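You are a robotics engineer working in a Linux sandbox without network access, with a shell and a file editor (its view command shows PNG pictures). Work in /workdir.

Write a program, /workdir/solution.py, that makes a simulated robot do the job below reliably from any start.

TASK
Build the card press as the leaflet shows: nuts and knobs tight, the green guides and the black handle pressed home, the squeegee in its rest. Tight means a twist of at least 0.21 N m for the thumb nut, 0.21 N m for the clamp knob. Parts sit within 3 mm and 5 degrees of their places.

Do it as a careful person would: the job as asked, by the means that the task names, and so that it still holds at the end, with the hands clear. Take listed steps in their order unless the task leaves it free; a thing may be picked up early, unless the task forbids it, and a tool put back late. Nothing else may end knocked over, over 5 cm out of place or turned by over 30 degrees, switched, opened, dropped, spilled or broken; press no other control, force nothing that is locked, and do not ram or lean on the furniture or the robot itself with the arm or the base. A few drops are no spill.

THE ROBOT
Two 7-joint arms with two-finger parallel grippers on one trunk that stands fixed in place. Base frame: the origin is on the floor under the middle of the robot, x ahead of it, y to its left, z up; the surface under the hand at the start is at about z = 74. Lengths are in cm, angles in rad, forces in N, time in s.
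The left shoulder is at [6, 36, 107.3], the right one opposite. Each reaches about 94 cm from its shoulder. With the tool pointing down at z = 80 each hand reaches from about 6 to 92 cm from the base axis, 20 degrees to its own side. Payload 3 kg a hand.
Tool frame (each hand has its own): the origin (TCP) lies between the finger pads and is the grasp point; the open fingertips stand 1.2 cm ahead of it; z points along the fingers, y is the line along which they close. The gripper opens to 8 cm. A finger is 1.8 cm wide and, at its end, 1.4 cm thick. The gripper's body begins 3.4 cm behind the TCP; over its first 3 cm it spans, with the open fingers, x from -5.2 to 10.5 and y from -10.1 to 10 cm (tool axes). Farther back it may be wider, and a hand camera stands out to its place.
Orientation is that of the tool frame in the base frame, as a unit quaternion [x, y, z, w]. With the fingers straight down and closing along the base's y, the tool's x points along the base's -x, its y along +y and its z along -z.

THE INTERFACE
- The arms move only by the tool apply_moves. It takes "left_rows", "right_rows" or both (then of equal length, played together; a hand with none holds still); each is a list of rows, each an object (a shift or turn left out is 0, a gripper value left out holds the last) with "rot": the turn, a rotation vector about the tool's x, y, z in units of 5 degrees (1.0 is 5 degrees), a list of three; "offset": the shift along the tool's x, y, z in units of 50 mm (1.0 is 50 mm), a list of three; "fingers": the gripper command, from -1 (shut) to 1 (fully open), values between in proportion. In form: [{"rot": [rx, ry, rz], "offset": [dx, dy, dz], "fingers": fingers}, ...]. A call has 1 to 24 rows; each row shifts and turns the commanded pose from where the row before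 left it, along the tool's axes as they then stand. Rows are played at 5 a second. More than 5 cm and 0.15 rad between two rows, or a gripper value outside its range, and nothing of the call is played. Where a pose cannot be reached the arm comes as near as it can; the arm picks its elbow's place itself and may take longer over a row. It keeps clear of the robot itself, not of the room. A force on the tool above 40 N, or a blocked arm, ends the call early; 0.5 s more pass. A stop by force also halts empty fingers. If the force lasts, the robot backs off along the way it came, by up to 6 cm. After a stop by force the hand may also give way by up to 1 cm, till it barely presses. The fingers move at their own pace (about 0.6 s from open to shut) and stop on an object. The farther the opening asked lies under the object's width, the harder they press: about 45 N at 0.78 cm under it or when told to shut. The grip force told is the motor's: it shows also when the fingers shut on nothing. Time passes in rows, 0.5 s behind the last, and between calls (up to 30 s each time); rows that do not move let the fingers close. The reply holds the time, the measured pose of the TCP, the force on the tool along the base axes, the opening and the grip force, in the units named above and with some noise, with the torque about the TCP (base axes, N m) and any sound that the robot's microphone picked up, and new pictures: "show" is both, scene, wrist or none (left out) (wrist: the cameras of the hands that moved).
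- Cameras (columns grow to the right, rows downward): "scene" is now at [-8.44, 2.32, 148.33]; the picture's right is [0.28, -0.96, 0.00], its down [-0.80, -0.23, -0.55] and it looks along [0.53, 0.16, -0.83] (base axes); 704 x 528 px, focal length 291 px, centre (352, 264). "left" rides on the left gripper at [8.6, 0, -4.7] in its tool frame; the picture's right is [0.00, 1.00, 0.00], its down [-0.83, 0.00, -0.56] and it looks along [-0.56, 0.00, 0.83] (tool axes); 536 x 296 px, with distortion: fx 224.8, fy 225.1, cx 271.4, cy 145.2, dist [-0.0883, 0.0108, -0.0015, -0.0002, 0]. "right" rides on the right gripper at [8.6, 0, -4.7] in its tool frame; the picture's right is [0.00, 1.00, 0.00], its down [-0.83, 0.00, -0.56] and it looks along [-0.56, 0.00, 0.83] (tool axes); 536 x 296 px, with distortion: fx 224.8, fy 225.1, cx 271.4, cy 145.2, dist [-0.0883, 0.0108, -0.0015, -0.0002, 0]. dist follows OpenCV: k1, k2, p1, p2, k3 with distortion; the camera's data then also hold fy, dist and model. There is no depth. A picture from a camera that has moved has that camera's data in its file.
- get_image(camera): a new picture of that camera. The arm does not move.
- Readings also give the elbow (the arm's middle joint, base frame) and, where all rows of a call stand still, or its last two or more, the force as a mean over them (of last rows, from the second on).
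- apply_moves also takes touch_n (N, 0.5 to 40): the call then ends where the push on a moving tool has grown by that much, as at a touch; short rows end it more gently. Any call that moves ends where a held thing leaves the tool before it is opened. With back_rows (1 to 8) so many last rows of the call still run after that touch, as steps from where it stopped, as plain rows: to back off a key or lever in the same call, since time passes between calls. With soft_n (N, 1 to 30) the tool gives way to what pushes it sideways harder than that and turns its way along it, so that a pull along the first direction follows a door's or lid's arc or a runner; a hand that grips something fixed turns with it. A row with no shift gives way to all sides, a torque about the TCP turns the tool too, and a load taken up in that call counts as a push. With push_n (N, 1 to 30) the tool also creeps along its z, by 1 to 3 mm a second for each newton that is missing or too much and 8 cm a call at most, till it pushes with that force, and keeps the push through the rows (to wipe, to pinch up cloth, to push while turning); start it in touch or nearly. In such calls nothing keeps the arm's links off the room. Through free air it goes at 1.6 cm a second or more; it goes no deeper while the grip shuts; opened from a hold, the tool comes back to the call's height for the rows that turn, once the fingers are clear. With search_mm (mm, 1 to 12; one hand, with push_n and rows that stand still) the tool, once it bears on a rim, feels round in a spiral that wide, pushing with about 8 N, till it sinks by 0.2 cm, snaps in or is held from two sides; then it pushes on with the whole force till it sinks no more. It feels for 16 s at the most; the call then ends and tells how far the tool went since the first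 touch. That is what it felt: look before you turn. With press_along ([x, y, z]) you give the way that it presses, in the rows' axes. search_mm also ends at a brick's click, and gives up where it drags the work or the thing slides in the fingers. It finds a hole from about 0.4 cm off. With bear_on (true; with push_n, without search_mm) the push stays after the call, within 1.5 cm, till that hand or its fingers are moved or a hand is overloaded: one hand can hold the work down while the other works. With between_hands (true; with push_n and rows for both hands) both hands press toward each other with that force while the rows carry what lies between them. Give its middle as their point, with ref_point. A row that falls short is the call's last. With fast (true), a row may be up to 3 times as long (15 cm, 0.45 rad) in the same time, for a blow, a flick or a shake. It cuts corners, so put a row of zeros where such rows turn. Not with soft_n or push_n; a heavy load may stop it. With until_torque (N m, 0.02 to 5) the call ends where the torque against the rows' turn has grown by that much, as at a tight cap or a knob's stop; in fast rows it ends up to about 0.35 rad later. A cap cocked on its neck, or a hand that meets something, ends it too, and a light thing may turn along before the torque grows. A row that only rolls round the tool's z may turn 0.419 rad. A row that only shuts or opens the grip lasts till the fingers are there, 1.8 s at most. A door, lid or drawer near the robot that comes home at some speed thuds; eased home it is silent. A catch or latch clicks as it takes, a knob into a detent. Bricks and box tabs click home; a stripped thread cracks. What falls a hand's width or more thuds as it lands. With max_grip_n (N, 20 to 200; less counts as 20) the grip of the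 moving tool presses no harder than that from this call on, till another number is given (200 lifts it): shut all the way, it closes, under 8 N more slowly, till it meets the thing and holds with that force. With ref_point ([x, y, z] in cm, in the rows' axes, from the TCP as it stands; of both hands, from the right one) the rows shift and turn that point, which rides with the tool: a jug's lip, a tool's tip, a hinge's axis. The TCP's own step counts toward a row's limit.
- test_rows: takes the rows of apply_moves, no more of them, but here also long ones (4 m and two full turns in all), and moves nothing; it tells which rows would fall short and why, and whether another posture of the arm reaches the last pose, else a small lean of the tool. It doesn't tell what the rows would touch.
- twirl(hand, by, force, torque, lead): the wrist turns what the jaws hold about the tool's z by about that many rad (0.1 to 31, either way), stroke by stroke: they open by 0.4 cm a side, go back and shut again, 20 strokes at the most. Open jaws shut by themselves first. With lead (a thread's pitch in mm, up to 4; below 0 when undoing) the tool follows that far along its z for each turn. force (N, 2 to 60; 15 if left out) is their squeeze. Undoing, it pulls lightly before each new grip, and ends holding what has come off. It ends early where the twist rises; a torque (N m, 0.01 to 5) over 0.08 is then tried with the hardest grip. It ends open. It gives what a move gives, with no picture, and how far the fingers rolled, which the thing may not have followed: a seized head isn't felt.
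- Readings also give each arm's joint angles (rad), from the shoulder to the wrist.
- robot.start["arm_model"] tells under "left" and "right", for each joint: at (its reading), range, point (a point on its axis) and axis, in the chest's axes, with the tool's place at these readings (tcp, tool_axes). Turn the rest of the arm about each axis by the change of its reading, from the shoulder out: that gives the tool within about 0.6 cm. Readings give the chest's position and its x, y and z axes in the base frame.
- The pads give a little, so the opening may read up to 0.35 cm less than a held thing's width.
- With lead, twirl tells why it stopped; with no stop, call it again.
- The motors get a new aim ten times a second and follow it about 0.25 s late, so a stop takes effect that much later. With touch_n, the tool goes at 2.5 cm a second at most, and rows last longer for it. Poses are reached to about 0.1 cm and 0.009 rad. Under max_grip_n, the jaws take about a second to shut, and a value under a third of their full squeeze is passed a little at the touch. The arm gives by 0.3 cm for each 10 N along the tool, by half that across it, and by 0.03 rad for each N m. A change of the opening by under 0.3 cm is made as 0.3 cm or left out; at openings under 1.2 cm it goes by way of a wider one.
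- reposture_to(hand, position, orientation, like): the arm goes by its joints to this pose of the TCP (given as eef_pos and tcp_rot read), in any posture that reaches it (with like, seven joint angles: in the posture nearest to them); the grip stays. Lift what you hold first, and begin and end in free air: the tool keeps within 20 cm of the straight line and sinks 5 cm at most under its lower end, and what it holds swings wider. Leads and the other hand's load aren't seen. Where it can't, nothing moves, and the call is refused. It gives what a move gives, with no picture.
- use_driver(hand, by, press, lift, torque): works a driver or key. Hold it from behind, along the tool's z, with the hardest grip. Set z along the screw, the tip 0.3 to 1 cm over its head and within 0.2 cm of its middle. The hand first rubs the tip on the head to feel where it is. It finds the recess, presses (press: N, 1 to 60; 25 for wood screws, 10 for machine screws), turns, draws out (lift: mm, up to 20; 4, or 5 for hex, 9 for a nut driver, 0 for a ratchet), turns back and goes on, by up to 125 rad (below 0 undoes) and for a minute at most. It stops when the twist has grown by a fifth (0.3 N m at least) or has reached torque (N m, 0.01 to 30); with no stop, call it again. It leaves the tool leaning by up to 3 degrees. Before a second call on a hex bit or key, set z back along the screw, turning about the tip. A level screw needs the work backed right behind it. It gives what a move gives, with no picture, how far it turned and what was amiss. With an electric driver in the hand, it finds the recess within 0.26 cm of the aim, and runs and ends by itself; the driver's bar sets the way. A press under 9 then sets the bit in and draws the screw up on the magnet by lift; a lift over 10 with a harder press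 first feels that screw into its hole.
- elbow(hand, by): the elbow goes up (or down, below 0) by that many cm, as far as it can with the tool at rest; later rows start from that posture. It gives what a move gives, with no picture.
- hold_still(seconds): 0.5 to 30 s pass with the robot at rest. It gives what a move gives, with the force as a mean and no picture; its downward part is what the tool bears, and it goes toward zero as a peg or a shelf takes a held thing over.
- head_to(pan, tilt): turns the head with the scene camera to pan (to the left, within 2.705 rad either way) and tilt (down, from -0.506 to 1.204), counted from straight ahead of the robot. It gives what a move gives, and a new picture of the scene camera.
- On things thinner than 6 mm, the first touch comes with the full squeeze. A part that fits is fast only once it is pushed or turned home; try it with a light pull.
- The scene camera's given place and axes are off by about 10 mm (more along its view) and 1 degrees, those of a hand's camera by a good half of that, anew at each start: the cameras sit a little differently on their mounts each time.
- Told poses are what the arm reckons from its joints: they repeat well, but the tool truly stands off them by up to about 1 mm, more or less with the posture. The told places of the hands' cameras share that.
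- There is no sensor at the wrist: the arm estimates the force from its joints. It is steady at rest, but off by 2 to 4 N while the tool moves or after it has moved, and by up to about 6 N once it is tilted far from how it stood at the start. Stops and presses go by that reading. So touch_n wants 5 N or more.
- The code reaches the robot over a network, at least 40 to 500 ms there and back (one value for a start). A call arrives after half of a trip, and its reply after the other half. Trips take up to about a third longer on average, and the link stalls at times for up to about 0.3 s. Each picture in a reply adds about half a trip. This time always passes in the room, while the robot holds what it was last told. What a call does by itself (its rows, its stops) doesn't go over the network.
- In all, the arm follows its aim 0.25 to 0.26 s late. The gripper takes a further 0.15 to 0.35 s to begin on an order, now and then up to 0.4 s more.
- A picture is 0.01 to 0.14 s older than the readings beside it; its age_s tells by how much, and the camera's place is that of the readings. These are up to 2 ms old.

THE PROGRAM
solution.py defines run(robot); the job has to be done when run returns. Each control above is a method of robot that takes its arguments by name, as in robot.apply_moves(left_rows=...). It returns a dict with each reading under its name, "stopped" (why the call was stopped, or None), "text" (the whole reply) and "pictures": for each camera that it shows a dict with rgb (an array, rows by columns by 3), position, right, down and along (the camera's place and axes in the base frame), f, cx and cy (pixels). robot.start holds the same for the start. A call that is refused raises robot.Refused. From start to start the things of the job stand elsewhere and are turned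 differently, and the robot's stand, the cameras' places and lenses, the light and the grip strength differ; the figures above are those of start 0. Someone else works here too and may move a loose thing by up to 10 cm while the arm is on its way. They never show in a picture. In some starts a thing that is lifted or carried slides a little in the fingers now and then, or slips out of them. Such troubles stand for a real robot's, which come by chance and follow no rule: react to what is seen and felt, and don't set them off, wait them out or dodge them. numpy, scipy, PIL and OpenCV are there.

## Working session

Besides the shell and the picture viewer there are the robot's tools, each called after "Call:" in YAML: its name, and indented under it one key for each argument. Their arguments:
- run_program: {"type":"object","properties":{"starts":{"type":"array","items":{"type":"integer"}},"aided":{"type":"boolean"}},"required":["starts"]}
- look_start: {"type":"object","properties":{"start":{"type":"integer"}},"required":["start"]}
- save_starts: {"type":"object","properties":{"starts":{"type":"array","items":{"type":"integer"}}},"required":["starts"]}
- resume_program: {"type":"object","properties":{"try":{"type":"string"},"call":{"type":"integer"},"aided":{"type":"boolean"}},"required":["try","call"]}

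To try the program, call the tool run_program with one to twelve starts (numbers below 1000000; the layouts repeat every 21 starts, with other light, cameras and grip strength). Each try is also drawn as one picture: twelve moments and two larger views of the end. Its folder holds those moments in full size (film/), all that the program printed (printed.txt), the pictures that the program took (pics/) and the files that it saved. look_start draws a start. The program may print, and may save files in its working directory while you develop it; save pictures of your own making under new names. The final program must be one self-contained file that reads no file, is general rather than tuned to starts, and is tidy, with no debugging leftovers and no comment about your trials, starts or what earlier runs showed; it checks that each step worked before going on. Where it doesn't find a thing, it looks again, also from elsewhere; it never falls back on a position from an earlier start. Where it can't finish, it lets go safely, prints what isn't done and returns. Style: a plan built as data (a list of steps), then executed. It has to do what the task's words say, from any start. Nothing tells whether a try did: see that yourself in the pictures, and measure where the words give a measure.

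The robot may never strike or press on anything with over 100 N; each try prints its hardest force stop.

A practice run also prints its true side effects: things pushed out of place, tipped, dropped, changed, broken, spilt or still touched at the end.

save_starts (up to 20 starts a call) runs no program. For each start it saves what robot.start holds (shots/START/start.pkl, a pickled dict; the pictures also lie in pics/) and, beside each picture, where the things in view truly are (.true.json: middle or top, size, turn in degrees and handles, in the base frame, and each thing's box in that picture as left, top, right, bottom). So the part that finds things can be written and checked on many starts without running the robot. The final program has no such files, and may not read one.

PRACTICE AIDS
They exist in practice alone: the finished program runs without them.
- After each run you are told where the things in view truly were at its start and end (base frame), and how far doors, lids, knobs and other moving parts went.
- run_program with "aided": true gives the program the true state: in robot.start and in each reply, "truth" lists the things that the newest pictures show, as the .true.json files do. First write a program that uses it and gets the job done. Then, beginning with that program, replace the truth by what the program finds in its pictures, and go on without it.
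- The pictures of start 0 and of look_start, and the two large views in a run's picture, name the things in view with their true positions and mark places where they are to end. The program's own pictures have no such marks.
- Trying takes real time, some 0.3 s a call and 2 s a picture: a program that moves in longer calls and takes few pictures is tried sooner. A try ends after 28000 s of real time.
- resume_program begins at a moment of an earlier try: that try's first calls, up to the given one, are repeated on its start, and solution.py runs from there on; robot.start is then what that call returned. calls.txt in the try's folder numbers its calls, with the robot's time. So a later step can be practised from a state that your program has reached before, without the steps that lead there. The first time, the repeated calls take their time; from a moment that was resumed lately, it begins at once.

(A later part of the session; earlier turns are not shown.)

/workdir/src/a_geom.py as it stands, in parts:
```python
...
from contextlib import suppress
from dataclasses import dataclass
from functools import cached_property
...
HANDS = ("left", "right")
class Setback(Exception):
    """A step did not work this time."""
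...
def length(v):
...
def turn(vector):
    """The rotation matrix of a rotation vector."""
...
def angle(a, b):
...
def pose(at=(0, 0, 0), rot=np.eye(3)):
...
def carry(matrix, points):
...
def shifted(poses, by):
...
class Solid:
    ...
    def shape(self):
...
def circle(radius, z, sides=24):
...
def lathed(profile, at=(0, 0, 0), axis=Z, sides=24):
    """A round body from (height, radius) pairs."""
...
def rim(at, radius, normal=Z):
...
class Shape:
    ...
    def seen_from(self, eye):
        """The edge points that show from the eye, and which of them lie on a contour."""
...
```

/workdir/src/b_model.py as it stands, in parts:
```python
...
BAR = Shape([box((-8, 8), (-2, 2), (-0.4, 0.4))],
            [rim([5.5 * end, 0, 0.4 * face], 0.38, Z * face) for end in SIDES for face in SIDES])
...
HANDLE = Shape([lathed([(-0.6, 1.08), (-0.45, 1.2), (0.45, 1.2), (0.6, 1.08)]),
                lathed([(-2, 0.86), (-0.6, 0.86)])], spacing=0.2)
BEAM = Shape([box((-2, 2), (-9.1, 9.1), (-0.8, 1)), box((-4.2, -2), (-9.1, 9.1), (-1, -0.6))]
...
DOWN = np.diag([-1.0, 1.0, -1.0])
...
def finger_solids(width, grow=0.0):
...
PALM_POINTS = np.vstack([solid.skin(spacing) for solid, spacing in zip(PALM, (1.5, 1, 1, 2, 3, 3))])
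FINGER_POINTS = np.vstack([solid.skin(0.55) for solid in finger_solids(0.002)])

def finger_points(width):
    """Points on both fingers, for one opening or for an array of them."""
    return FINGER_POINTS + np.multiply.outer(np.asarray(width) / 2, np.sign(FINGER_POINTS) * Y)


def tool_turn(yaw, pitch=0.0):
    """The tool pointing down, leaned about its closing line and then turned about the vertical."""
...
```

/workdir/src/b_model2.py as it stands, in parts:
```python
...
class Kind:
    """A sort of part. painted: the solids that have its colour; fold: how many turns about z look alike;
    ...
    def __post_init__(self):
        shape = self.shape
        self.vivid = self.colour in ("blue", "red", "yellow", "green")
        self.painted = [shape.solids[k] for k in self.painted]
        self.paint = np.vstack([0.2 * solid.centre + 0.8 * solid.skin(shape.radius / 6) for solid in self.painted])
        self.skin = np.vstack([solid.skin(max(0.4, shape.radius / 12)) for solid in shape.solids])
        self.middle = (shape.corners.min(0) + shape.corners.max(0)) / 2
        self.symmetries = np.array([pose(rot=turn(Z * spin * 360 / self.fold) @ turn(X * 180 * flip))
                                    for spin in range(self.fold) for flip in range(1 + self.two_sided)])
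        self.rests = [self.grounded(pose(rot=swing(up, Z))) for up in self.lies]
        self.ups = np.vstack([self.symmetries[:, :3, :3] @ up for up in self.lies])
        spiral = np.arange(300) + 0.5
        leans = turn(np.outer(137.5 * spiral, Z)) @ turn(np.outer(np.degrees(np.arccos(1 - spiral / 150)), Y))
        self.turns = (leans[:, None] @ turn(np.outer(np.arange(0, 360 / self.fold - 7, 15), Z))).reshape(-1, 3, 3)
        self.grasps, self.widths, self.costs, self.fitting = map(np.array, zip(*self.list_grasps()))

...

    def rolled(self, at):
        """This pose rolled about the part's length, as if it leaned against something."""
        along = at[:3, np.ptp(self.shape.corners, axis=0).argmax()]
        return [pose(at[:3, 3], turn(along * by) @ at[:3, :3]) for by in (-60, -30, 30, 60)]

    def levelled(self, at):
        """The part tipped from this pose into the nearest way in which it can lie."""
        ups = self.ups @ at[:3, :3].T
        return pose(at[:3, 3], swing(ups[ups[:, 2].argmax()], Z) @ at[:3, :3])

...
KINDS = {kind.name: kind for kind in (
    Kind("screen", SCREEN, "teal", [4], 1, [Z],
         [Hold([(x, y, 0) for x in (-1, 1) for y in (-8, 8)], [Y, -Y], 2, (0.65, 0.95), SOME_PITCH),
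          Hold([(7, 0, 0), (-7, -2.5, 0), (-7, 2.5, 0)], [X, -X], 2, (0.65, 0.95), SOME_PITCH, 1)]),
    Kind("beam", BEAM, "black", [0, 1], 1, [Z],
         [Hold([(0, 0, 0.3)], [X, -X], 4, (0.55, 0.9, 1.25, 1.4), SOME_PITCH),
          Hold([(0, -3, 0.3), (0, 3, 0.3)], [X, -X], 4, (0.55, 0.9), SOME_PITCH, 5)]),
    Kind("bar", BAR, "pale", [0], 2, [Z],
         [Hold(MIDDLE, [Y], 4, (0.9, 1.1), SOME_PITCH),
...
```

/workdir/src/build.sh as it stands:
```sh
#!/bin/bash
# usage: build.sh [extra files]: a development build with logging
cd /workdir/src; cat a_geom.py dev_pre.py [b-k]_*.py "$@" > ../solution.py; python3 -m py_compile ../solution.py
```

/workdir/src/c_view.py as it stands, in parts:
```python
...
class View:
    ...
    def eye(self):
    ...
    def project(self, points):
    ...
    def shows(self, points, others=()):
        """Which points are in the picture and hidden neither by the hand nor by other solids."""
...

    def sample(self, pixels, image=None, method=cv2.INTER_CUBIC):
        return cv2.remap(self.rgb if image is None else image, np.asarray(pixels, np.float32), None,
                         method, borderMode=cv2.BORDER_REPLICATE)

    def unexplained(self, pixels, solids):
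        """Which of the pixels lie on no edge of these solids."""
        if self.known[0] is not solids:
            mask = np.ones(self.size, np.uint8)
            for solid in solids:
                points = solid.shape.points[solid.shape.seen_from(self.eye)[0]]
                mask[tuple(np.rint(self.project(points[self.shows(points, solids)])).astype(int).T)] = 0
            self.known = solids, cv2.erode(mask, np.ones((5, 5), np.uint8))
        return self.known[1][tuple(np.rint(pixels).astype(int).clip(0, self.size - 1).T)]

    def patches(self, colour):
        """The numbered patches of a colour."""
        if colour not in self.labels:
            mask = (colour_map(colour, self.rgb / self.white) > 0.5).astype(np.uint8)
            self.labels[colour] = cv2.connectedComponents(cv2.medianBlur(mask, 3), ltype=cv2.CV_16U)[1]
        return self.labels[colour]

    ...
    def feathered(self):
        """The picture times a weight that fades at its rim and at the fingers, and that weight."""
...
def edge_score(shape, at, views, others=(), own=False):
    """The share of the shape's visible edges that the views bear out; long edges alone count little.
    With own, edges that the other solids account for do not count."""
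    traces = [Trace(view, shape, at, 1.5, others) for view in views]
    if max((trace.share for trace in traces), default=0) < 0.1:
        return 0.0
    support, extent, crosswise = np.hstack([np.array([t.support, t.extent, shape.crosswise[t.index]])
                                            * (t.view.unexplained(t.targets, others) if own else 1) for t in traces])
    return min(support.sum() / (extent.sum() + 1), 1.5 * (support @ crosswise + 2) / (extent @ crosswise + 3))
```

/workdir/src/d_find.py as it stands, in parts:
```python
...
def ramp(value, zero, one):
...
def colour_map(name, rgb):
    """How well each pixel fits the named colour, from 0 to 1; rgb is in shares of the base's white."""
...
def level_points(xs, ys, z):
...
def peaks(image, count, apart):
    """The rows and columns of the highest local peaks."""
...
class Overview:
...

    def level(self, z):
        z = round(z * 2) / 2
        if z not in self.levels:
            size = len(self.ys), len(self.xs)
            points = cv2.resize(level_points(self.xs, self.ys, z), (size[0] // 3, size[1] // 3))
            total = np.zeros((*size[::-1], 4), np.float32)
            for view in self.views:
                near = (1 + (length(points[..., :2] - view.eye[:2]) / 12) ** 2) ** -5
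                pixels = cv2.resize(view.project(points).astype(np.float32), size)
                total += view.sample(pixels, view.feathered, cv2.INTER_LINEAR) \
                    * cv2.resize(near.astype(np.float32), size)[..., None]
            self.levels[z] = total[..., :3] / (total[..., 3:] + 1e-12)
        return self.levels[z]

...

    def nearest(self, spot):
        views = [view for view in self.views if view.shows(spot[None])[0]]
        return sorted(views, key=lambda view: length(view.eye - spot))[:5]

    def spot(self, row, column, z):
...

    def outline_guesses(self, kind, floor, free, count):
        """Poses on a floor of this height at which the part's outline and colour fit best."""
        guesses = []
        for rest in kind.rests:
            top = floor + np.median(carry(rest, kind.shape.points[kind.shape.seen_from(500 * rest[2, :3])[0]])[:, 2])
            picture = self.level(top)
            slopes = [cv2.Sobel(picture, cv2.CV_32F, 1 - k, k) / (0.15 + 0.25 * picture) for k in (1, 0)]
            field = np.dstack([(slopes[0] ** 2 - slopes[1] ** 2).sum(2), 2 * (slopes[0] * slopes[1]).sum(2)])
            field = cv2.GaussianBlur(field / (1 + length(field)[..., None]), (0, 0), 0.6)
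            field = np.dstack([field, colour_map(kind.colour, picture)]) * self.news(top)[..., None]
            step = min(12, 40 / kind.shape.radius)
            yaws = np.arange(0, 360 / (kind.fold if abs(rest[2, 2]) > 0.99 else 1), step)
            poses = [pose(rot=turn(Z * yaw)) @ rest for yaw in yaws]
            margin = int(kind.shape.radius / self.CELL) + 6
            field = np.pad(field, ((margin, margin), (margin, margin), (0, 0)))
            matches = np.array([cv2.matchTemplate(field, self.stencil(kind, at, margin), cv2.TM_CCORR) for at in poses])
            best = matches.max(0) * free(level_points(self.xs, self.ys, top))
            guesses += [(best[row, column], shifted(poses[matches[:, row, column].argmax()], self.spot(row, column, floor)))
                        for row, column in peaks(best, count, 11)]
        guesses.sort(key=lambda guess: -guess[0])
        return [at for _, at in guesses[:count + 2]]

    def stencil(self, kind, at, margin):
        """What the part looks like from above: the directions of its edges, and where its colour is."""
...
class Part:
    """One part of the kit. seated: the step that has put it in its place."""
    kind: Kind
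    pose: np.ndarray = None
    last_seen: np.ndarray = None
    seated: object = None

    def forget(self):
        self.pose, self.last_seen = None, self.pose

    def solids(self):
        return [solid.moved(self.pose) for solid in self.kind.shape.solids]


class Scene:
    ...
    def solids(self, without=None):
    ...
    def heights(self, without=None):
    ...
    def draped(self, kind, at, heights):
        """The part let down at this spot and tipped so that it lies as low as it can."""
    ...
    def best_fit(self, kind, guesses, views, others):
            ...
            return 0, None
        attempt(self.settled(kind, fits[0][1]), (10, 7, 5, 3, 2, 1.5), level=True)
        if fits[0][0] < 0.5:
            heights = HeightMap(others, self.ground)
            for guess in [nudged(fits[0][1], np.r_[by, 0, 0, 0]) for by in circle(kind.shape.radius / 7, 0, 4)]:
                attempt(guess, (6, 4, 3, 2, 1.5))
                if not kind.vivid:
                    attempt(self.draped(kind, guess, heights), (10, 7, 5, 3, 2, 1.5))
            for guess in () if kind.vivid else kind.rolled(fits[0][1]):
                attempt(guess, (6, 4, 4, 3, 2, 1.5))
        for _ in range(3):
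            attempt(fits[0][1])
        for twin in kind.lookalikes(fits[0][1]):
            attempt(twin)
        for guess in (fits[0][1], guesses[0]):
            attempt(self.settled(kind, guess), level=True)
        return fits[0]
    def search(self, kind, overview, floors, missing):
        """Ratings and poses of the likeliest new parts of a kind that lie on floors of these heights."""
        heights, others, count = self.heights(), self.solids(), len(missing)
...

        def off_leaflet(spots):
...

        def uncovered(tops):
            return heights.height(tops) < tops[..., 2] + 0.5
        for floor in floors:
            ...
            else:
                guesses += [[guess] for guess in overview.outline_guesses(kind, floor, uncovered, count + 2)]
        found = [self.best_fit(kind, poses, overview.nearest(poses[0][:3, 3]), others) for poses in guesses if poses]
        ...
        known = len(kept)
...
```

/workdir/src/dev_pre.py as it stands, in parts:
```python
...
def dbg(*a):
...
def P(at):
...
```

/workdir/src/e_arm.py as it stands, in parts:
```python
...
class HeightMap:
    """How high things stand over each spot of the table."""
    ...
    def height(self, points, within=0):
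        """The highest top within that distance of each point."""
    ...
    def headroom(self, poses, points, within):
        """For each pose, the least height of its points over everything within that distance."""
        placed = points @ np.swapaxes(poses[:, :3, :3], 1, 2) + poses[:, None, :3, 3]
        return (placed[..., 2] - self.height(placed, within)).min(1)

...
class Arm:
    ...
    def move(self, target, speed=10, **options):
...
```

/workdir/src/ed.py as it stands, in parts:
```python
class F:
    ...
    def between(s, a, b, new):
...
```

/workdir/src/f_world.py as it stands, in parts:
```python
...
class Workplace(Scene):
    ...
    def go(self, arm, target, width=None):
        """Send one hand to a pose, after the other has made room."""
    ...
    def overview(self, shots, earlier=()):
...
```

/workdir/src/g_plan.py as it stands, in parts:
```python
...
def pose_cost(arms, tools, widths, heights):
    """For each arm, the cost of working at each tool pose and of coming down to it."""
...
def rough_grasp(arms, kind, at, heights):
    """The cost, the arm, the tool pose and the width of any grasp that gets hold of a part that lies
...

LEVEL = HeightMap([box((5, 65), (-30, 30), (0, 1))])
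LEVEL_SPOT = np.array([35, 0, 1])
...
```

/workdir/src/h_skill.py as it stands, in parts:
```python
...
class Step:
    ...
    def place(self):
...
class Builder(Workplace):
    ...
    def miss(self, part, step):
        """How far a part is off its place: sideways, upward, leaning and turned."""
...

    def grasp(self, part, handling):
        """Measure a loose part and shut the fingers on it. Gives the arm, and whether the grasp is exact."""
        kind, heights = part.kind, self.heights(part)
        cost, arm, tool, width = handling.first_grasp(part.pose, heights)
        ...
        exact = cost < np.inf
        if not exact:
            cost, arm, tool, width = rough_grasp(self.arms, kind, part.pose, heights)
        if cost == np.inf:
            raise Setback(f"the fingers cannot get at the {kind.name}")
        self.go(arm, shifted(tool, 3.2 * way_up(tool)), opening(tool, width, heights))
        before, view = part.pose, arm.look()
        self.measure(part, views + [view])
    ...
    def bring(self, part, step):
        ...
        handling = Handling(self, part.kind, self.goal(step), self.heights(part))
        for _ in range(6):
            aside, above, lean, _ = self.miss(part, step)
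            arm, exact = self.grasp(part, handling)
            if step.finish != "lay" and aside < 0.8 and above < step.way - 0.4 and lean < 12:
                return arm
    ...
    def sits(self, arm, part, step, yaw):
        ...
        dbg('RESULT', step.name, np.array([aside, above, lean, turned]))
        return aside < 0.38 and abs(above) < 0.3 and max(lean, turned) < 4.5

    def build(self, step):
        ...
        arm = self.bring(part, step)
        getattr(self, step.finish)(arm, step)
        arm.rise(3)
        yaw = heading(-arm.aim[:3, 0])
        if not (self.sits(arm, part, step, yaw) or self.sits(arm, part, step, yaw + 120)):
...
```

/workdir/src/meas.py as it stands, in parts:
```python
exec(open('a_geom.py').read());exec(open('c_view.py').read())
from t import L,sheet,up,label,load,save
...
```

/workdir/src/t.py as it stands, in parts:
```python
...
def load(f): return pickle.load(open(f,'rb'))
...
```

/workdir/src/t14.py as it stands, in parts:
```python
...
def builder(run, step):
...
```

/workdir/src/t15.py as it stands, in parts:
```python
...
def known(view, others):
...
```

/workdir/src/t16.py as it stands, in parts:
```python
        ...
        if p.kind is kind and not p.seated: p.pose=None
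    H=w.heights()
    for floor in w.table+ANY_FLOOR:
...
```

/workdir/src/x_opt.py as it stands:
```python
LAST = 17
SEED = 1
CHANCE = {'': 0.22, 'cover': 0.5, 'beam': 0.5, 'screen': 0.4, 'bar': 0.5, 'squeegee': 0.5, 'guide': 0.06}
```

View /workdir/v/a.png

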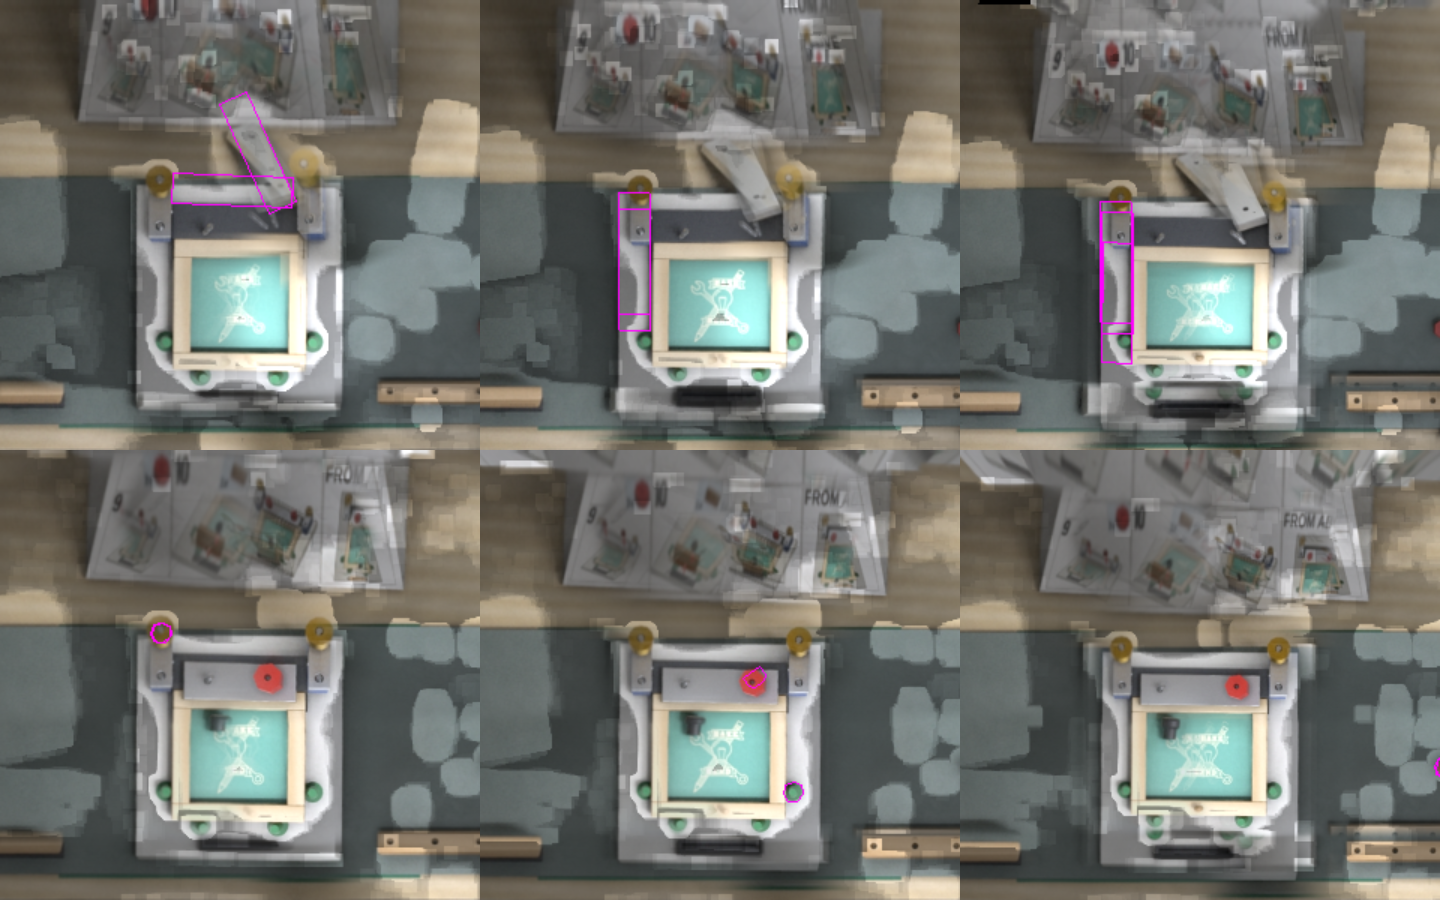

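```bash
cd /workdir/src; export OMP_NUM_THREADS=1 OPENBLAS_NUM_THREADS=1; python3 - <<'E'
from ed import F
with F('c_view.py') as r:
    r.between('    def unexplained(self','    def patches(','''    def unexplained(self, solids):
        """A mask of the pixels that lie on no edge of these solids."""
        if self.known[0] is not solids:
            mask = np.ones(self.size[::-1], np.uint8)
            for solid in solids:
                points = solid.shape.points[solid.shape.seen_from(self.eye)[0]]
                columns, rows = np.rint(self.project(points[self.shows(points, solids)])).astype(int).T
                mask[rows, columns] = 0
            self.known = solids, cv2.erode(mask, np.ones((5, 5), np.uint8))
        return self.known[1]

''')
    r('''    def sample(self, pixels, image=None, method=cv2.INTER_CUBIC):
''','''    def sample(self, pixels, image=None, method=cv2.INTER_CUBIC):
''')
    r('''    support, extent, crosswise = np.hstack([np.array([t.support, t.extent, shape.crosswise[t.index]])
                                            * (t.view.unexplained(t.targets, others) if own else 1) for t in traces])
''','''    support, extent, crosswise = np.hstack([
        np.array([trace.support, trace.extent, shape.crosswise[trace.index]])
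        * (trace.view.sample(trace.targets[None], trace.view.unexplained(others)) if own else 1)
        for trace in traces if len(trace.index)])
''')
with F('d_find.py') as r:
    r.between('    def level(self, z):','    def nearest(self','''    def blend(self, z, picture):
        """The views as if all they show were at this height; picture(view) has three channels."""
        size = len(self.ys), len(self.xs)
        points = cv2.resize(level_points(self.xs, self.ys, round(z * 2) / 2), (size[0] // 3, size[1] // 3))
        total = np.zeros((*size[::-1], 4), np.float32)
        for view in self.views:
            near = (1 + (length(points[..., :2] - view.eye[:2]) / 12) ** 2) ** -5
            pixels = cv2.resize(view.project(points).astype(np.float32), size)
            weighted = np.dstack([picture(view) * view.feather, view.feather]).astype(np.float32)
            total += view.sample(pixels, weighted, cv2.INTER_LINEAR) * cv2.resize(np.float32(near), size)[..., None]
        return total[..., :3] / (total[..., 3:] + 1e-12)

    def level(self, z):
        if round(z * 2) not in self.levels:
            self.levels[round(z * 2)] = self.blend(z, lambda view: view.rgb / view.white)
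        return self.levels[round(z * 2)]

    def news(self, z):
        """A weight that is low where nothing has changed."""
        if not self.earlier:
            return np.ones((len(self.xs), len(self.ys)), np.float32)
        change = length(np.log(self.level(z) + 0.08) - np.log(self.earlier.level(z) + 0.08))
        change = cv2.dilate(cv2.erode(change, np.ones((3, 3))), np.ones((9, 9)))
        return 0.3 + 0.7 * ramp(change, 0.12, 0.25)

''')
    r("def outline_guesses(self, kind, floor, free, count):","def outline_guesses(self, kind, floor, free, count, others):")
    r('''            field = np.dstack([field, colour_map(kind.colour, picture)]) * self.news(top)[..., None]
''','''            field *= self.blend(top, lambda view: np.dstack([view.unexplained(others)] * 3))[..., :2] ** 3
            field = np.dstack([field, colour_map(kind.colour, picture)]) * self.news(top)[..., None]
''')
    r('''            matches = np.array([cv2.matchTemplate(field, self.stencil(kind, at, margin), cv2.TM_CCORR) for at in poses])
            best = matches.max(0) * free(level_points(self.xs, self.ys, top))
            guesses += [(best[row, column], shifted(poses[matches[:, row, column].argmax()], self.spot(row, column, floor)))
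                        for row, column in peaks(best, count, 11)]
''','''            best = which = 0
            for number, at in enumerate(poses):
                match = cv2.matchTemplate(field, self.stencil(kind, at, margin), cv2.TM_CCORR)
                best, which = np.maximum(best, match), np.where(match > best, number, which)
            guesses += [(best[row, column], shifted(poses[which[row, column]], self.spot(row, column, floor)))
                        for row, column in peaks(best * free(level_points(self.xs, self.ys, top)), count, 11)]
''')
    r('''                guesses += [[guess] for guess in overview.outline_guesses(kind, floor, uncovered, count + 2)]''',
      '''                guesses += [[guess, self.draped(kind, guess, heights)]
                            for guess in overview.outline_guesses(kind, floor, uncovered, count + 2, others)]''')
    r("tops[..., 2] + 0.5","tops[..., 2] + 1")
with F('t16.py') as r: r("+.5,3)","+1,3,O)"); r("H=w.heights()","H=w.heights(); O=w.solids()")
E
./build.sh x_run.py x_opt.py; time python3 f2.py 018_start4:787 018_start4:833 018_start4:890 018_start7:887 018_start8:877 018_start9:300 018_start17:761 018_start17:897; python3 t16.py 018_start4:787 018_start8:877
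```

```text
multiprocessing.pool.RemoteTraceback: 
"""
Traceback (most recent call last):
  File "/workdir/src/f2.py", line 27, in work
    finds = w.search(kind, ov, w.table + ANY_FLOOR, missing)[:len(missing) + 3]
            ~~~~~~~~^^^^^^^^^^^^^^^^^^^^^^^^^^^^^^^^^^^^^^^^
  File "/workdir/solution.py", line 1048, in search
    for guess in overview.outline_guesses(kind, floor, uncovered, count + 2, others)]
                 ~~~~~~~~~~~~~~~~~~~~~~~~^^^^^^^^^^^^^^^^^^^^^^^^^^^^^^^^^^^^^^^^^^^
  File "/workdir/solution.py", line 799, in outline_guesses
    picture = self.level(top)
  File "/workdir/solution.py", line 769, in level
    self.levels[round(z * 2)] = self.blend(z, lambda view: view.rgb / view.white)
                                ~~~~~~~~~~^^^^^^^^^^^^^^^^^^^^^^^^^^^^^^^^^^^^^^^
  File "/workdir/solution.py", line 763, in blend
    weighted = np.dstack([picture(view) * view.feather, view.feather]).astype(np.float32)
                                          ^^^^^^^^^^^^
AttributeError: 'View' object has no attribute 'feather'. Did you mean: 'feathered'?
"""

The above exception was the direct cause of the following exception:

Traceback (most recent call last):
  File "/workdir/src/f2.py", line 39, in <module>
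    for txt, i in Pool(2).imap(work, C):
                  ~~~~~~~~~~~~^^^^^^^^^
AttributeError: 'View' object has no attribute 'feather'

real	0m2.594s
user	0m3.749s
sys	0m0.315s
Traceback (most recent call last):
  File "/workdir/src/t16.py", line 11, in <module>
    im=np.ascontiguousarray((ov.level(floor+.8)**.8*200*(0.4+0.6*ov.news(floor+.8)[...,None])).clip(0,255).astype(np.uint8))
                             ~~~~~~~~^^^^^^^^^^
  File "/workdir/solution.py", line 769, in level
    self.levels[round(z * 2)] = self.blend(z, lambda view: view.rgb / view.white)
                                ~~~~~~~~~~^^^^^^^^^^^^^^^^^^^^^^^^^^^^^^^^^^^^^^^
  File "/workdir/solution.py", line 763, in blend
    weighted = np.dstack([picture(view) * view.feather, view.feather]).astype(np.float32)
                                          ^^^^^^^^^^^^
AttributeError: 'View' object has no attribute 'feather'. Did you mean: 'feathered'?
```

View /workdir/v/a.png

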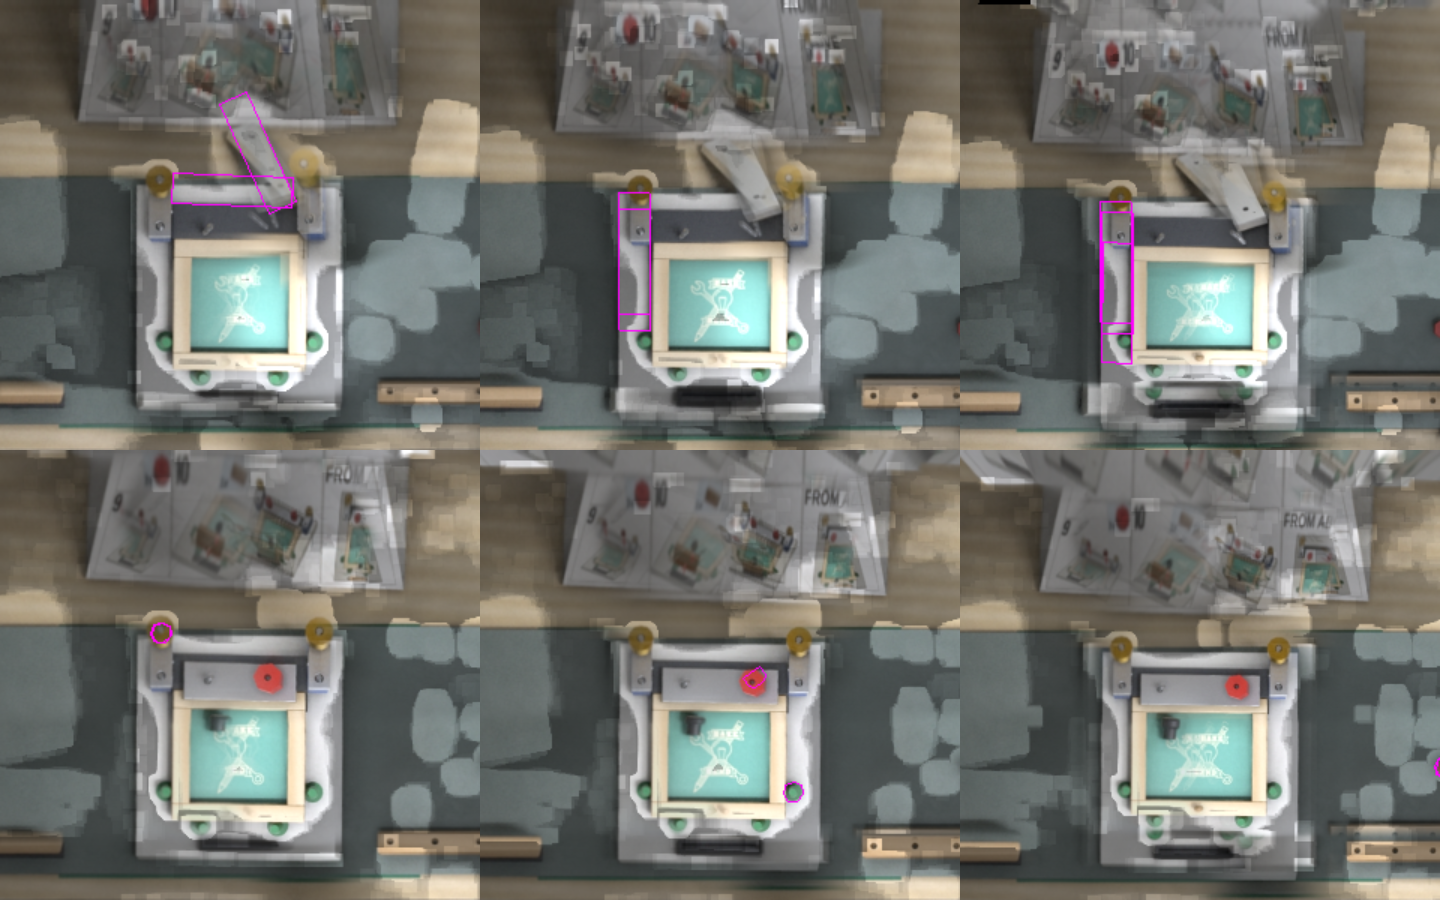

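```bash
cd /workdir/src; export OMP_NUM_THREADS=1 OPENBLAS_NUM_THREADS=1; python3 - <<'E'
from ed import F
with F('c_view.py') as r:
    r('''    def feathered(self):
        """The picture times a weight that fades at its rim and at the fingers, and that weight."""''','''    def feather(self):
        """A weight for each pixel that fades at the picture's rim and at the fingers."""''')
    r('''        weight = np.clip((cv2.distanceTransform(free, cv2.DIST_L2, 3) - 3) / 25, 0, 1)[..., None] ** 2
        return np.dstack([self.rgb / self.white * weight, weight]).astype(np.float32)
''','''        return np.clip((cv2.distanceTransform(free, cv2.DIST_L2, 3) - 3) / 25, 0, 1)[..., None] ** 2
''')
E
./build.sh x_run.py x_opt.py; time python3 f2.py 018_start4:787 018_start4:833 018_start4:890 018_start7:887 018_start8:877 018_start9:300 018_start17:761 018_start17:897 && python3 t16.py 018_start4:787 018_start8:877
```

```text
!! 018_start4:833 bar 1/1 0.30(0.8) 0.11 0.10 0.08 [([16.6, -3.6, 0.4], 21)] 19s
!! 018_start4:890 bar 1/1 0.14 0.10(3.4) 0.09 0.07 [([16.6, -3.7, 0.4], 21)] 18s
!! 018_start17:761 handle 1/0 0.31 0.24 0.16 0.12 [] 22s
!! 018_start17:897 handle 1/0 0.54 0.10 0.09 0.07 [] 22s
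5 fine
real	1m28.040s
user	2m46.007s
sys	0m0.895s
```

```bash
cd /workdir/src; export OMP_NUM_THREADS=1 OPENBLAS_NUM_THREADS=1; time python3 f2.py 018_start17:761 018_start17:665 018_start4:787 018_start8:877
```

```text
   018_start17:761 knob 1/1 0.84(0.1) [([-1.8, -34.2, -1.0], 0)] 6s
!! 018_start17:761 handle 1/0 0.31 0.24 0.16 0.12 [] 22s
   018_start17:665 knob 1/1 0.59(0.1) 0.13 [([-9.0, -36.9, -0.6], 90)] 7s
!! 018_start17:665 handle 1/0 0.53 0.20 0.09 [] 22s
   018_start4:787 bar 1/1 0.71(0.1) 0.14 0.12 [([16.6, -3.7, 0.4], 21)] 20s
   018_start8:877 screen 1/1 0.76(0.0) 0.09 [([6.0, 15.6, 3.1], 25)] 25s
0 fine
real	1m1.772s
user	1m41.410s
sys	0m0.923s
```

View /workdir/v/a.png

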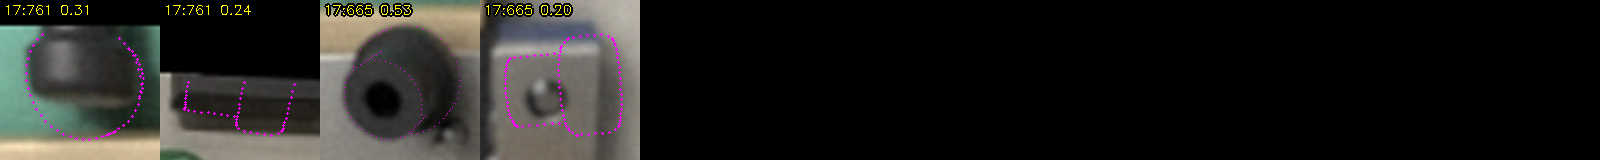

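```bash
cd /workdir/src; export OMP_NUM_THREADS=1 OPENBLAS_NUM_THREADS=1; python3 - <<'E'
from ed import F
with F('b_model.py') as r:
    r('''                lathed([(-2, 0.86), (-0.6, 0.86)])], spacing=0.2)''','''                lathed([(-2, 0.86), (-0.6, 0.86)])], [rim(-2 * Z, 0.38, -Z)], spacing=0.2)''')
with F('b_model2.py') as r:
    r.between('    def rolled(self, at):','    def levelled(','''    def tumbled(self, at):
        """This pose rolled about the part's length or, for a round part, tipped over to every side."""
        along, middle = at[:3, self.lengthwise], carry(at, self.middle)
        tips = circle(80, 0, 6) if self.axial else np.outer((-60, -30, 30, 60), along)
        return [pose(middle, turn(tip)) @ pose(-middle) @ at for tip in tips]

''')
    r('''        self.symmetries = np.array(''','''        self.lengthwise = np.ptp(shape.corners, axis=0).argmax()
        self.symmetries = np.array(''')
    r('''    Kind("bar", BAR, "pale", [0], 2, [Z],''','''    Kind("bar", BAR, "pale", [0], 2, [Z, Y],''')
with F('d_find.py') as r:
    r("kind.rolled(","kind.tumbled(")
with F('e_arm.py') as r:
    r('''        placed = points @ np.swapaxes(poses[:, :3, :3], 1, 2) + poses[:, None, :3, 3]
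''','''        placed = np.asarray(points, np.float32) @ np.swapaxes(poses[:, :3, :3], 1, 2).astype(np.float32)
        placed += poses[:, None, :3, 3]
''')
with F('b_model.py') as r:
    r('''for solid in finger_solids(0.002)])''','''for solid in finger_solids(0.002)]).astype(np.float32)''')
    r('''np.asarray(width) / 2, np.sign(FINGER_POINTS) * Y)''','''np.float32(width) / 2, np.float32(np.sign(FINGER_POINTS) * Y))''')
with F('g_plan.py') as r:
    r('''LEVEL = HeightMap(''','''def best_drag(arms, part, heights):
    """The cost, the arm, the tool pose and the shift with which the shut fingertips, set on top of a part,
    draw it out of a cramped spot. Ways that have been tried count against a shift."""
    skin, middle = carry(part.pose, part.kind.skin), carry(part.pose, part.kind.middle)

    def hindrance(shift):
        bumps = [np.maximum(0, heights.height(skin + share * shift, within) - skin[:, 2]).mean()
                 for share, within in ((0.25, 0), (0.5, 0), (0.75, 0), (1, 0), (1, 1.5))]
        off_table = heights.height(skin + 2.5 * shift).min() == 0
        return (sum(bumps) + 9 * off_table + 0.02 * abs(shift @ part.pose[:3, part.kind.lengthwise])
                + sum(0.3 * ramp(angle(shift, tried), 60, 0) for tried in part.drags))
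    shift = min(circle(3.5, 0, 16), key=hindrance)
    tools = np.array([pose(spot, tool_turn(yaw, pitch)) for spot in [middle, *skin[::1 + len(skin) // 30]]
                      for yaw in range(0, 360, 30) for pitch in (-25, 0, 25)])
    tools[:, 2, 3] -= HeightMap(part.solids()).headroom(tools, FINGER_POINTS, 0)
    costs = sum(pose_cost(arms, shifted(tools, share * shift), 0, heights) for share in (0, 0.5, 1))
    costs += 3 * length((tools[:, :3, 3] - middle)[:, :2])
    arm, best = np.unravel_index(costs.argmin(), costs.shape)
    dbg('drag', part.kind.name, costs.min(), HANDS[arm], P(tools[best] @ pose(rot=DOWN)), middle, shift)
    return costs.min(), arms[arm], tools[best], shift


LEVEL = HeightMap(''')
with F('a_geom.py') as r:
    r("from dataclasses import dataclass","from dataclasses import dataclass")
with F('d_find.py') as r:
    r('''    """One part of the kit. seated: the step that has put it in its place."""''','''    """One part of the kit. seated: the step that has put it in its place; placings: how often it has been
    put there; drags: the shifts by which it has been dragged."""''')
    r('''    seated: object = None
''','''    seated: object = None
    placings: int = 0
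    drags: tuple = ()
''')
with F('h_skill.py') as r:
    r('''        if not exact:
            cost, arm, tool, width = rough_grasp(self.arms, kind, part.pose, heights)
        if cost == np.inf:
            raise Setback(f"the fingers cannot get at the {kind.name}")
''','''        if not exact:
            cost, arm, tool, width = rough_grasp(self.arms, kind, part.pose, heights)
            if cost == np.inf or fumbled:
                self.drag(part, heights)
                raise Setback(f"the fingers could not get at the {kind.name}")
''')
    r('''    def grasp(self, part, handling):
        """Measure a loose part and shut the fingers on it. Gives the arm, and whether the grasp is exact."""
''','''    def drag(self, part, heights):
        cost, arm, tool, shift = best_drag(self.arms, part, heights)
        part.drags += (shift,)
        if cost < np.inf:
            self.go(arm, shifted(tool, 2.5 * Z), 0)
            arm.move(shifted(tool, -0.5 * Z), 1.5, touch_n=5)
            arm.move(shifted(arm.aim, shift - 0.15 * Z), 2.5, touch_n=18)
            part.pose = shifted(part.pose, 0.8 * shift)

    def grasp(self, part, handling, fumbled=False):
        """Measure a loose part and shut the fingers on it. Gives the arm, and whether the grasp is exact.
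        A part is dragged instead if no grasp has room, or if rough ones have not made it lie better."""
''')
    r('''        for _ in range(6):
            aside, above, lean, _ = self.miss(part, step)
            arm, exact = self.grasp(part, handling)
''','''        fumbles = 0
        for _ in range(6):
            aside, above, lean, _ = self.miss(part, step)
            arm, exact = self.grasp(part, handling, fumbles > 1)
            fumbles += not exact
''')
    r('''        return aside < 0.38 and abs(above) < 0.3 and max(lean, turned) < 4.5
''','''        allowed = 0.24 if step.finish == "lay" and part.placings < 3 else 0.38
        return aside < allowed and abs(above) < 0.3 and max(lean, turned) < 4.5
''')
    r('''        getattr(self, step.finish)(arm, step)
''','''        getattr(self, step.finish)(arm, step)
        part.placings += 1
''')
E
./build.sh x_run.py x_opt.py; python3 - <<'E'
from t14 import *
w=builder('018_start2',10)
p=[p for p in w.parts if p.kind.name=='guide' and not p.seated][0]
t=time.time(); best_drag(w.arms,p,w.heights(p)); print(time.time()-t)
w = builder('018_start9', 4)
p=Part(KINDS['cover'],[f for f in pickle.load(open('/workdir/runs/018_start9/fits.pkl', 'rb')) if f[5] == 542][0][2])
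best_drag(w.arms,p,w.heights(p))
for p in w.parts:
    if not p.seated and p.pose is not None: best_drag(w.arms,p,w.heights(p))
E
```

```text
[0 0 1] drag guide 0.0 left [ 33.75 -22.02  78.62] tilt 0.0/0 yaw -60.0 [ 33.75 -22.02  76.05] [ 2.47 -2.47  0.  ]
0.7715387344360352
[0 0 2] drag cover 0.0 right [52.42  8.64 78.48] tilt 0.0/0 yaw 60.0 [52.42  8.64 76.08] [-0.  -3.5  0. ]
[0 0 3] drag nut 0.08 right [37.95  4.99 77.6 ] tilt 0.0/0 yaw 180.0 [37.95  4.99 75.65] [3.23 1.34 0.  ]
[0 0 4] drag nut 0.47 left [36.25 -0.2  77.6 ] tilt 0.0/0 yaw -90.0 [36.25 -0.2  75.65] [-0.  -3.5  0. ]
[0 0 5] drag guide 0.79 left [ 31.69 -25.36  77.66] tilt 0.0/0 yaw 120.0 [ 31.69 -25.36  75.13] [3.5 0.  0. ]
[0 0 5] drag guide 0.02 left [62.09  5.03 77.94] tilt 0.0/0 yaw 0.0 [62.09  5.03 75.29] [ 1.34 -3.23  0.  ]
[0 0 6] drag guide 1.0 right [25.3  -0.58 77.55] tilt 0.0/0 yaw 60.0 [25.3  -0.58 75.09] [1.34 3.23 0.  ]
[0 0 7] drag guide 0.01 left [ 25.5  -14.66  77.78] tilt 0.0/0 yaw -30.0 [ 25.5  -14.66  75.31] [ 1.34 -3.23  0.  ]
[0 0 7] drag screen 17.73 left [56.07 52.1  77.68] tilt 0.0/0 yaw -60.0 [56.04 57.99 76.25] [1.34 3.23 0.  ]
[0 0 8] drag bar 0.0 right [55.96 -6.01 76.96] tilt 0.0/0 yaw -30.0 [55.96 -6.01 75.36] [3.5 0.  0. ]
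[0 0 9] drag knob 0.0 left [ 47.82 -16.45  77.92] tilt 0.0/0 yaw -90.0 [ 47.82 -16.45  75.82] [-2.47  2.47  0.  ]
[0 0 10] drag knob 0.0 left [ 38.89 -11.77  77.93] tilt 0.0/0 yaw -120.0 [ 38.89 -11.77  75.83] [ 3.23 -1.34  0.  ]
[0 0 10] drag handle 0.01 left [ 41.92 -26.97  77.83] tilt 0.0/0 yaw -90.0 [ 41.92 -26.97  75.33] [1.34 3.23 0.  ]
[0 0 11] drag squeegee 6.04 left [29.96 52.   81.91] tilt 25.0/30 yaw 30.0 [29.96 52.   77.72] [3.5 0.  0. ]
```

Call:
run_program:
  starts: [2,5]
  aided: true

```text
start 2: the program ran to its end; ended at 692 s after 296 calls; force stops 2, the hardest at 40 N; side effects: none; picture: runs/019_start2/film.png
truly, at the start (base frame, cm): bearing block middle [43.7, -6.8, 75.9], turned -168.0 degrees; bearing cover middle [56.0, -35.8, 74.4], turned -84.0 degrees; bearing block middle [39.9, -16.9, 75.9], turned 171.0 degrees; bearing cover middle [46.5, -25.0, 75.3], turned -90.0 degrees; hinge beam middle [36.5, 42.0, 77.1], turned -90.0 degrees; small screen middle [57.8, 48.6, 76.3], turned -176.0 degrees; clamp bar middle [56.0, -16.0, 75.3], turned -90.0 degrees; card squeegee middle [30.0, 42.0, 77.8], turned -90.0 degrees; thumb nut middle [34.8, -5.7, 75.6], turned 46.0 degrees; thumb nut middle [49.1, -7.5, 75.6], turned 178.0 degrees; clamp knob middle [65.2, -19.3, 74.9], turned -114.0 degrees; clamp knob middle [61.6, -11.8, 74.9], turned 126.0 degrees; screen guide middle [35.2, -11.4, 76.0], turned -2.0 degrees; screen guide middle [32.1, -36.5, 75.1], turned -63.0 degrees; screen guide middle [33.2, -31.2, 75.1], turned -120.0 degrees; screen guide middle [38.5, -31.7, 75.1], turned 152.0 degrees
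truly, at the end (base frame, cm): bearing block middle [41.6, -7.7, 75.9], turned -169.0 degrees; bearing block middle [49.8, -15.7, 75.9], turned 177.0 degrees; bearing cover middle [46.5, -22.3, 75.3], turned -91.0 degrees; hinge beam middle [36.5, 42.0, 77.1], turned -90.0 degrees; small screen middle [57.8, 49.0, 76.3], turned -176.0 degrees; clamp bar middle [54.3, -16.0, 75.3], turned -90.0 degrees; card squeegee middle [30.0, 42.0, 77.8], turned -90.0 degrees; thumb nut middle [35.4, -6.0, 76.0], turned 49.0 degrees; thumb nut middle [48.8, -7.5, 75.6], turned 178.0 degrees; clamp knob middle [67.5, -20.1, 74.9], turned -114.0 degrees; clamp knob middle [63.6, -13.5, 74.9], turned 126.0 degrees; screen guide middle [35.9, -13.1, 76.0], turned -52.0 degrees; screen guide middle [31.5, -38.7, 75.1], turned -111.0 degrees; screen guide middle [32.0, -33.0, 75.1], turned -89.0 degrees; screen guide middle [37.6, -31.6, 75.1], turned -165.0 degrees; lifting handle middle [34.5, -20.1, 76.0], turned 50.0 degrees

start 5: the program ran to its end; ended at 774 s after 312 calls; force stops 1, the hardest at 40 N; side effects: none; picture: runs/019_start5/film.png
truly, at the start (base frame, cm): bearing block middle [53.0, 4.1, 75.9], turned -4.0 degrees; bearing cover middle [51.0, -4.2, 75.3], turned 143.0 degrees; bearing block middle [55.0, -21.6, 75.6], turned 15.0 degrees; bearing cover middle [39.8, -12.2, 75.3], turned -179.0 degrees; hinge beam middle [41.5, 52.0, 77.1], turned -90.0 degrees; small screen middle [58.9, 61.0, 76.3], turned 56.0 degrees; clamp bar middle [71.7, -6.6, 74.9], turned -143.0 degrees; card squeegee middle [33.0, 51.5, 77.6], turned 95.0 degrees; thumb nut middle [30.5, 1.0, 75.3], turned -97.0 degrees; thumb nut middle [43.0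, -0.5, 75.6], turned -90.0 degrees; clamp knob middle [48.0, -18.1, 75.8], turned 3.0 degrees; clamp knob middle [36.9, -21.0, 75.3], turned -120.0 degrees; screen guide middle [29.9, 13.2, 75.1], turned -123.0 degrees; screen guide middle [33.3, -14.4, 76.0], turned -169.0 degrees; screen guide middle [30.3, -16.3, 75.1], turned 138.0 degrees; screen guide middle [42.8, -23.0, 75.1], turned 134.0 degrees
truly, at the end (base frame, cm): bearing block middle [50.7, 4.1, 75.9], turned -5.0 degrees; bearing cover middle [48.3, -4.2, 75.3], turned 142.0 degrees; bearing block middle [55.0, -21.7, 75.6], turned 15.0 degrees; bearing cover middle [40.5, -12.3, 75.3], turned -179.0 degrees; hinge beam middle [41.6, 52.7, 77.1], turned -90.0 degrees; small screen middle [59.1, 60.9, 76.3], turned 56.0 degrees; clamp bar middle [71.9, -6.7, 74.9], turned -144.0 degrees; card squeegee middle [33.0, 51.5, 77.6], turned 95.0 degrees; thumb nut middle [30.7, 2.0, 75.3], turned -95.0 degrees; thumb nut middle [42.5, 0.8, 76.0], turned -97.0 degrees; clamp knob middle [47.6, -19.2, 76.0], turned -5.0 degrees; clamp knob middle [36.9, -22.5, 75.3], turned 169.0 degrees; screen guide middle [30.9, 11.6, 75.6], turned -86.0 degrees; screen guide middle [31.6, -15.7, 75.6], turned -105.0 degrees; screen guide middle [30.7, -18.3, 75.1], turned 136.0 degrees; screen guide middle [41.1, -22.8, 75.1], turned -173.0 degrees
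```

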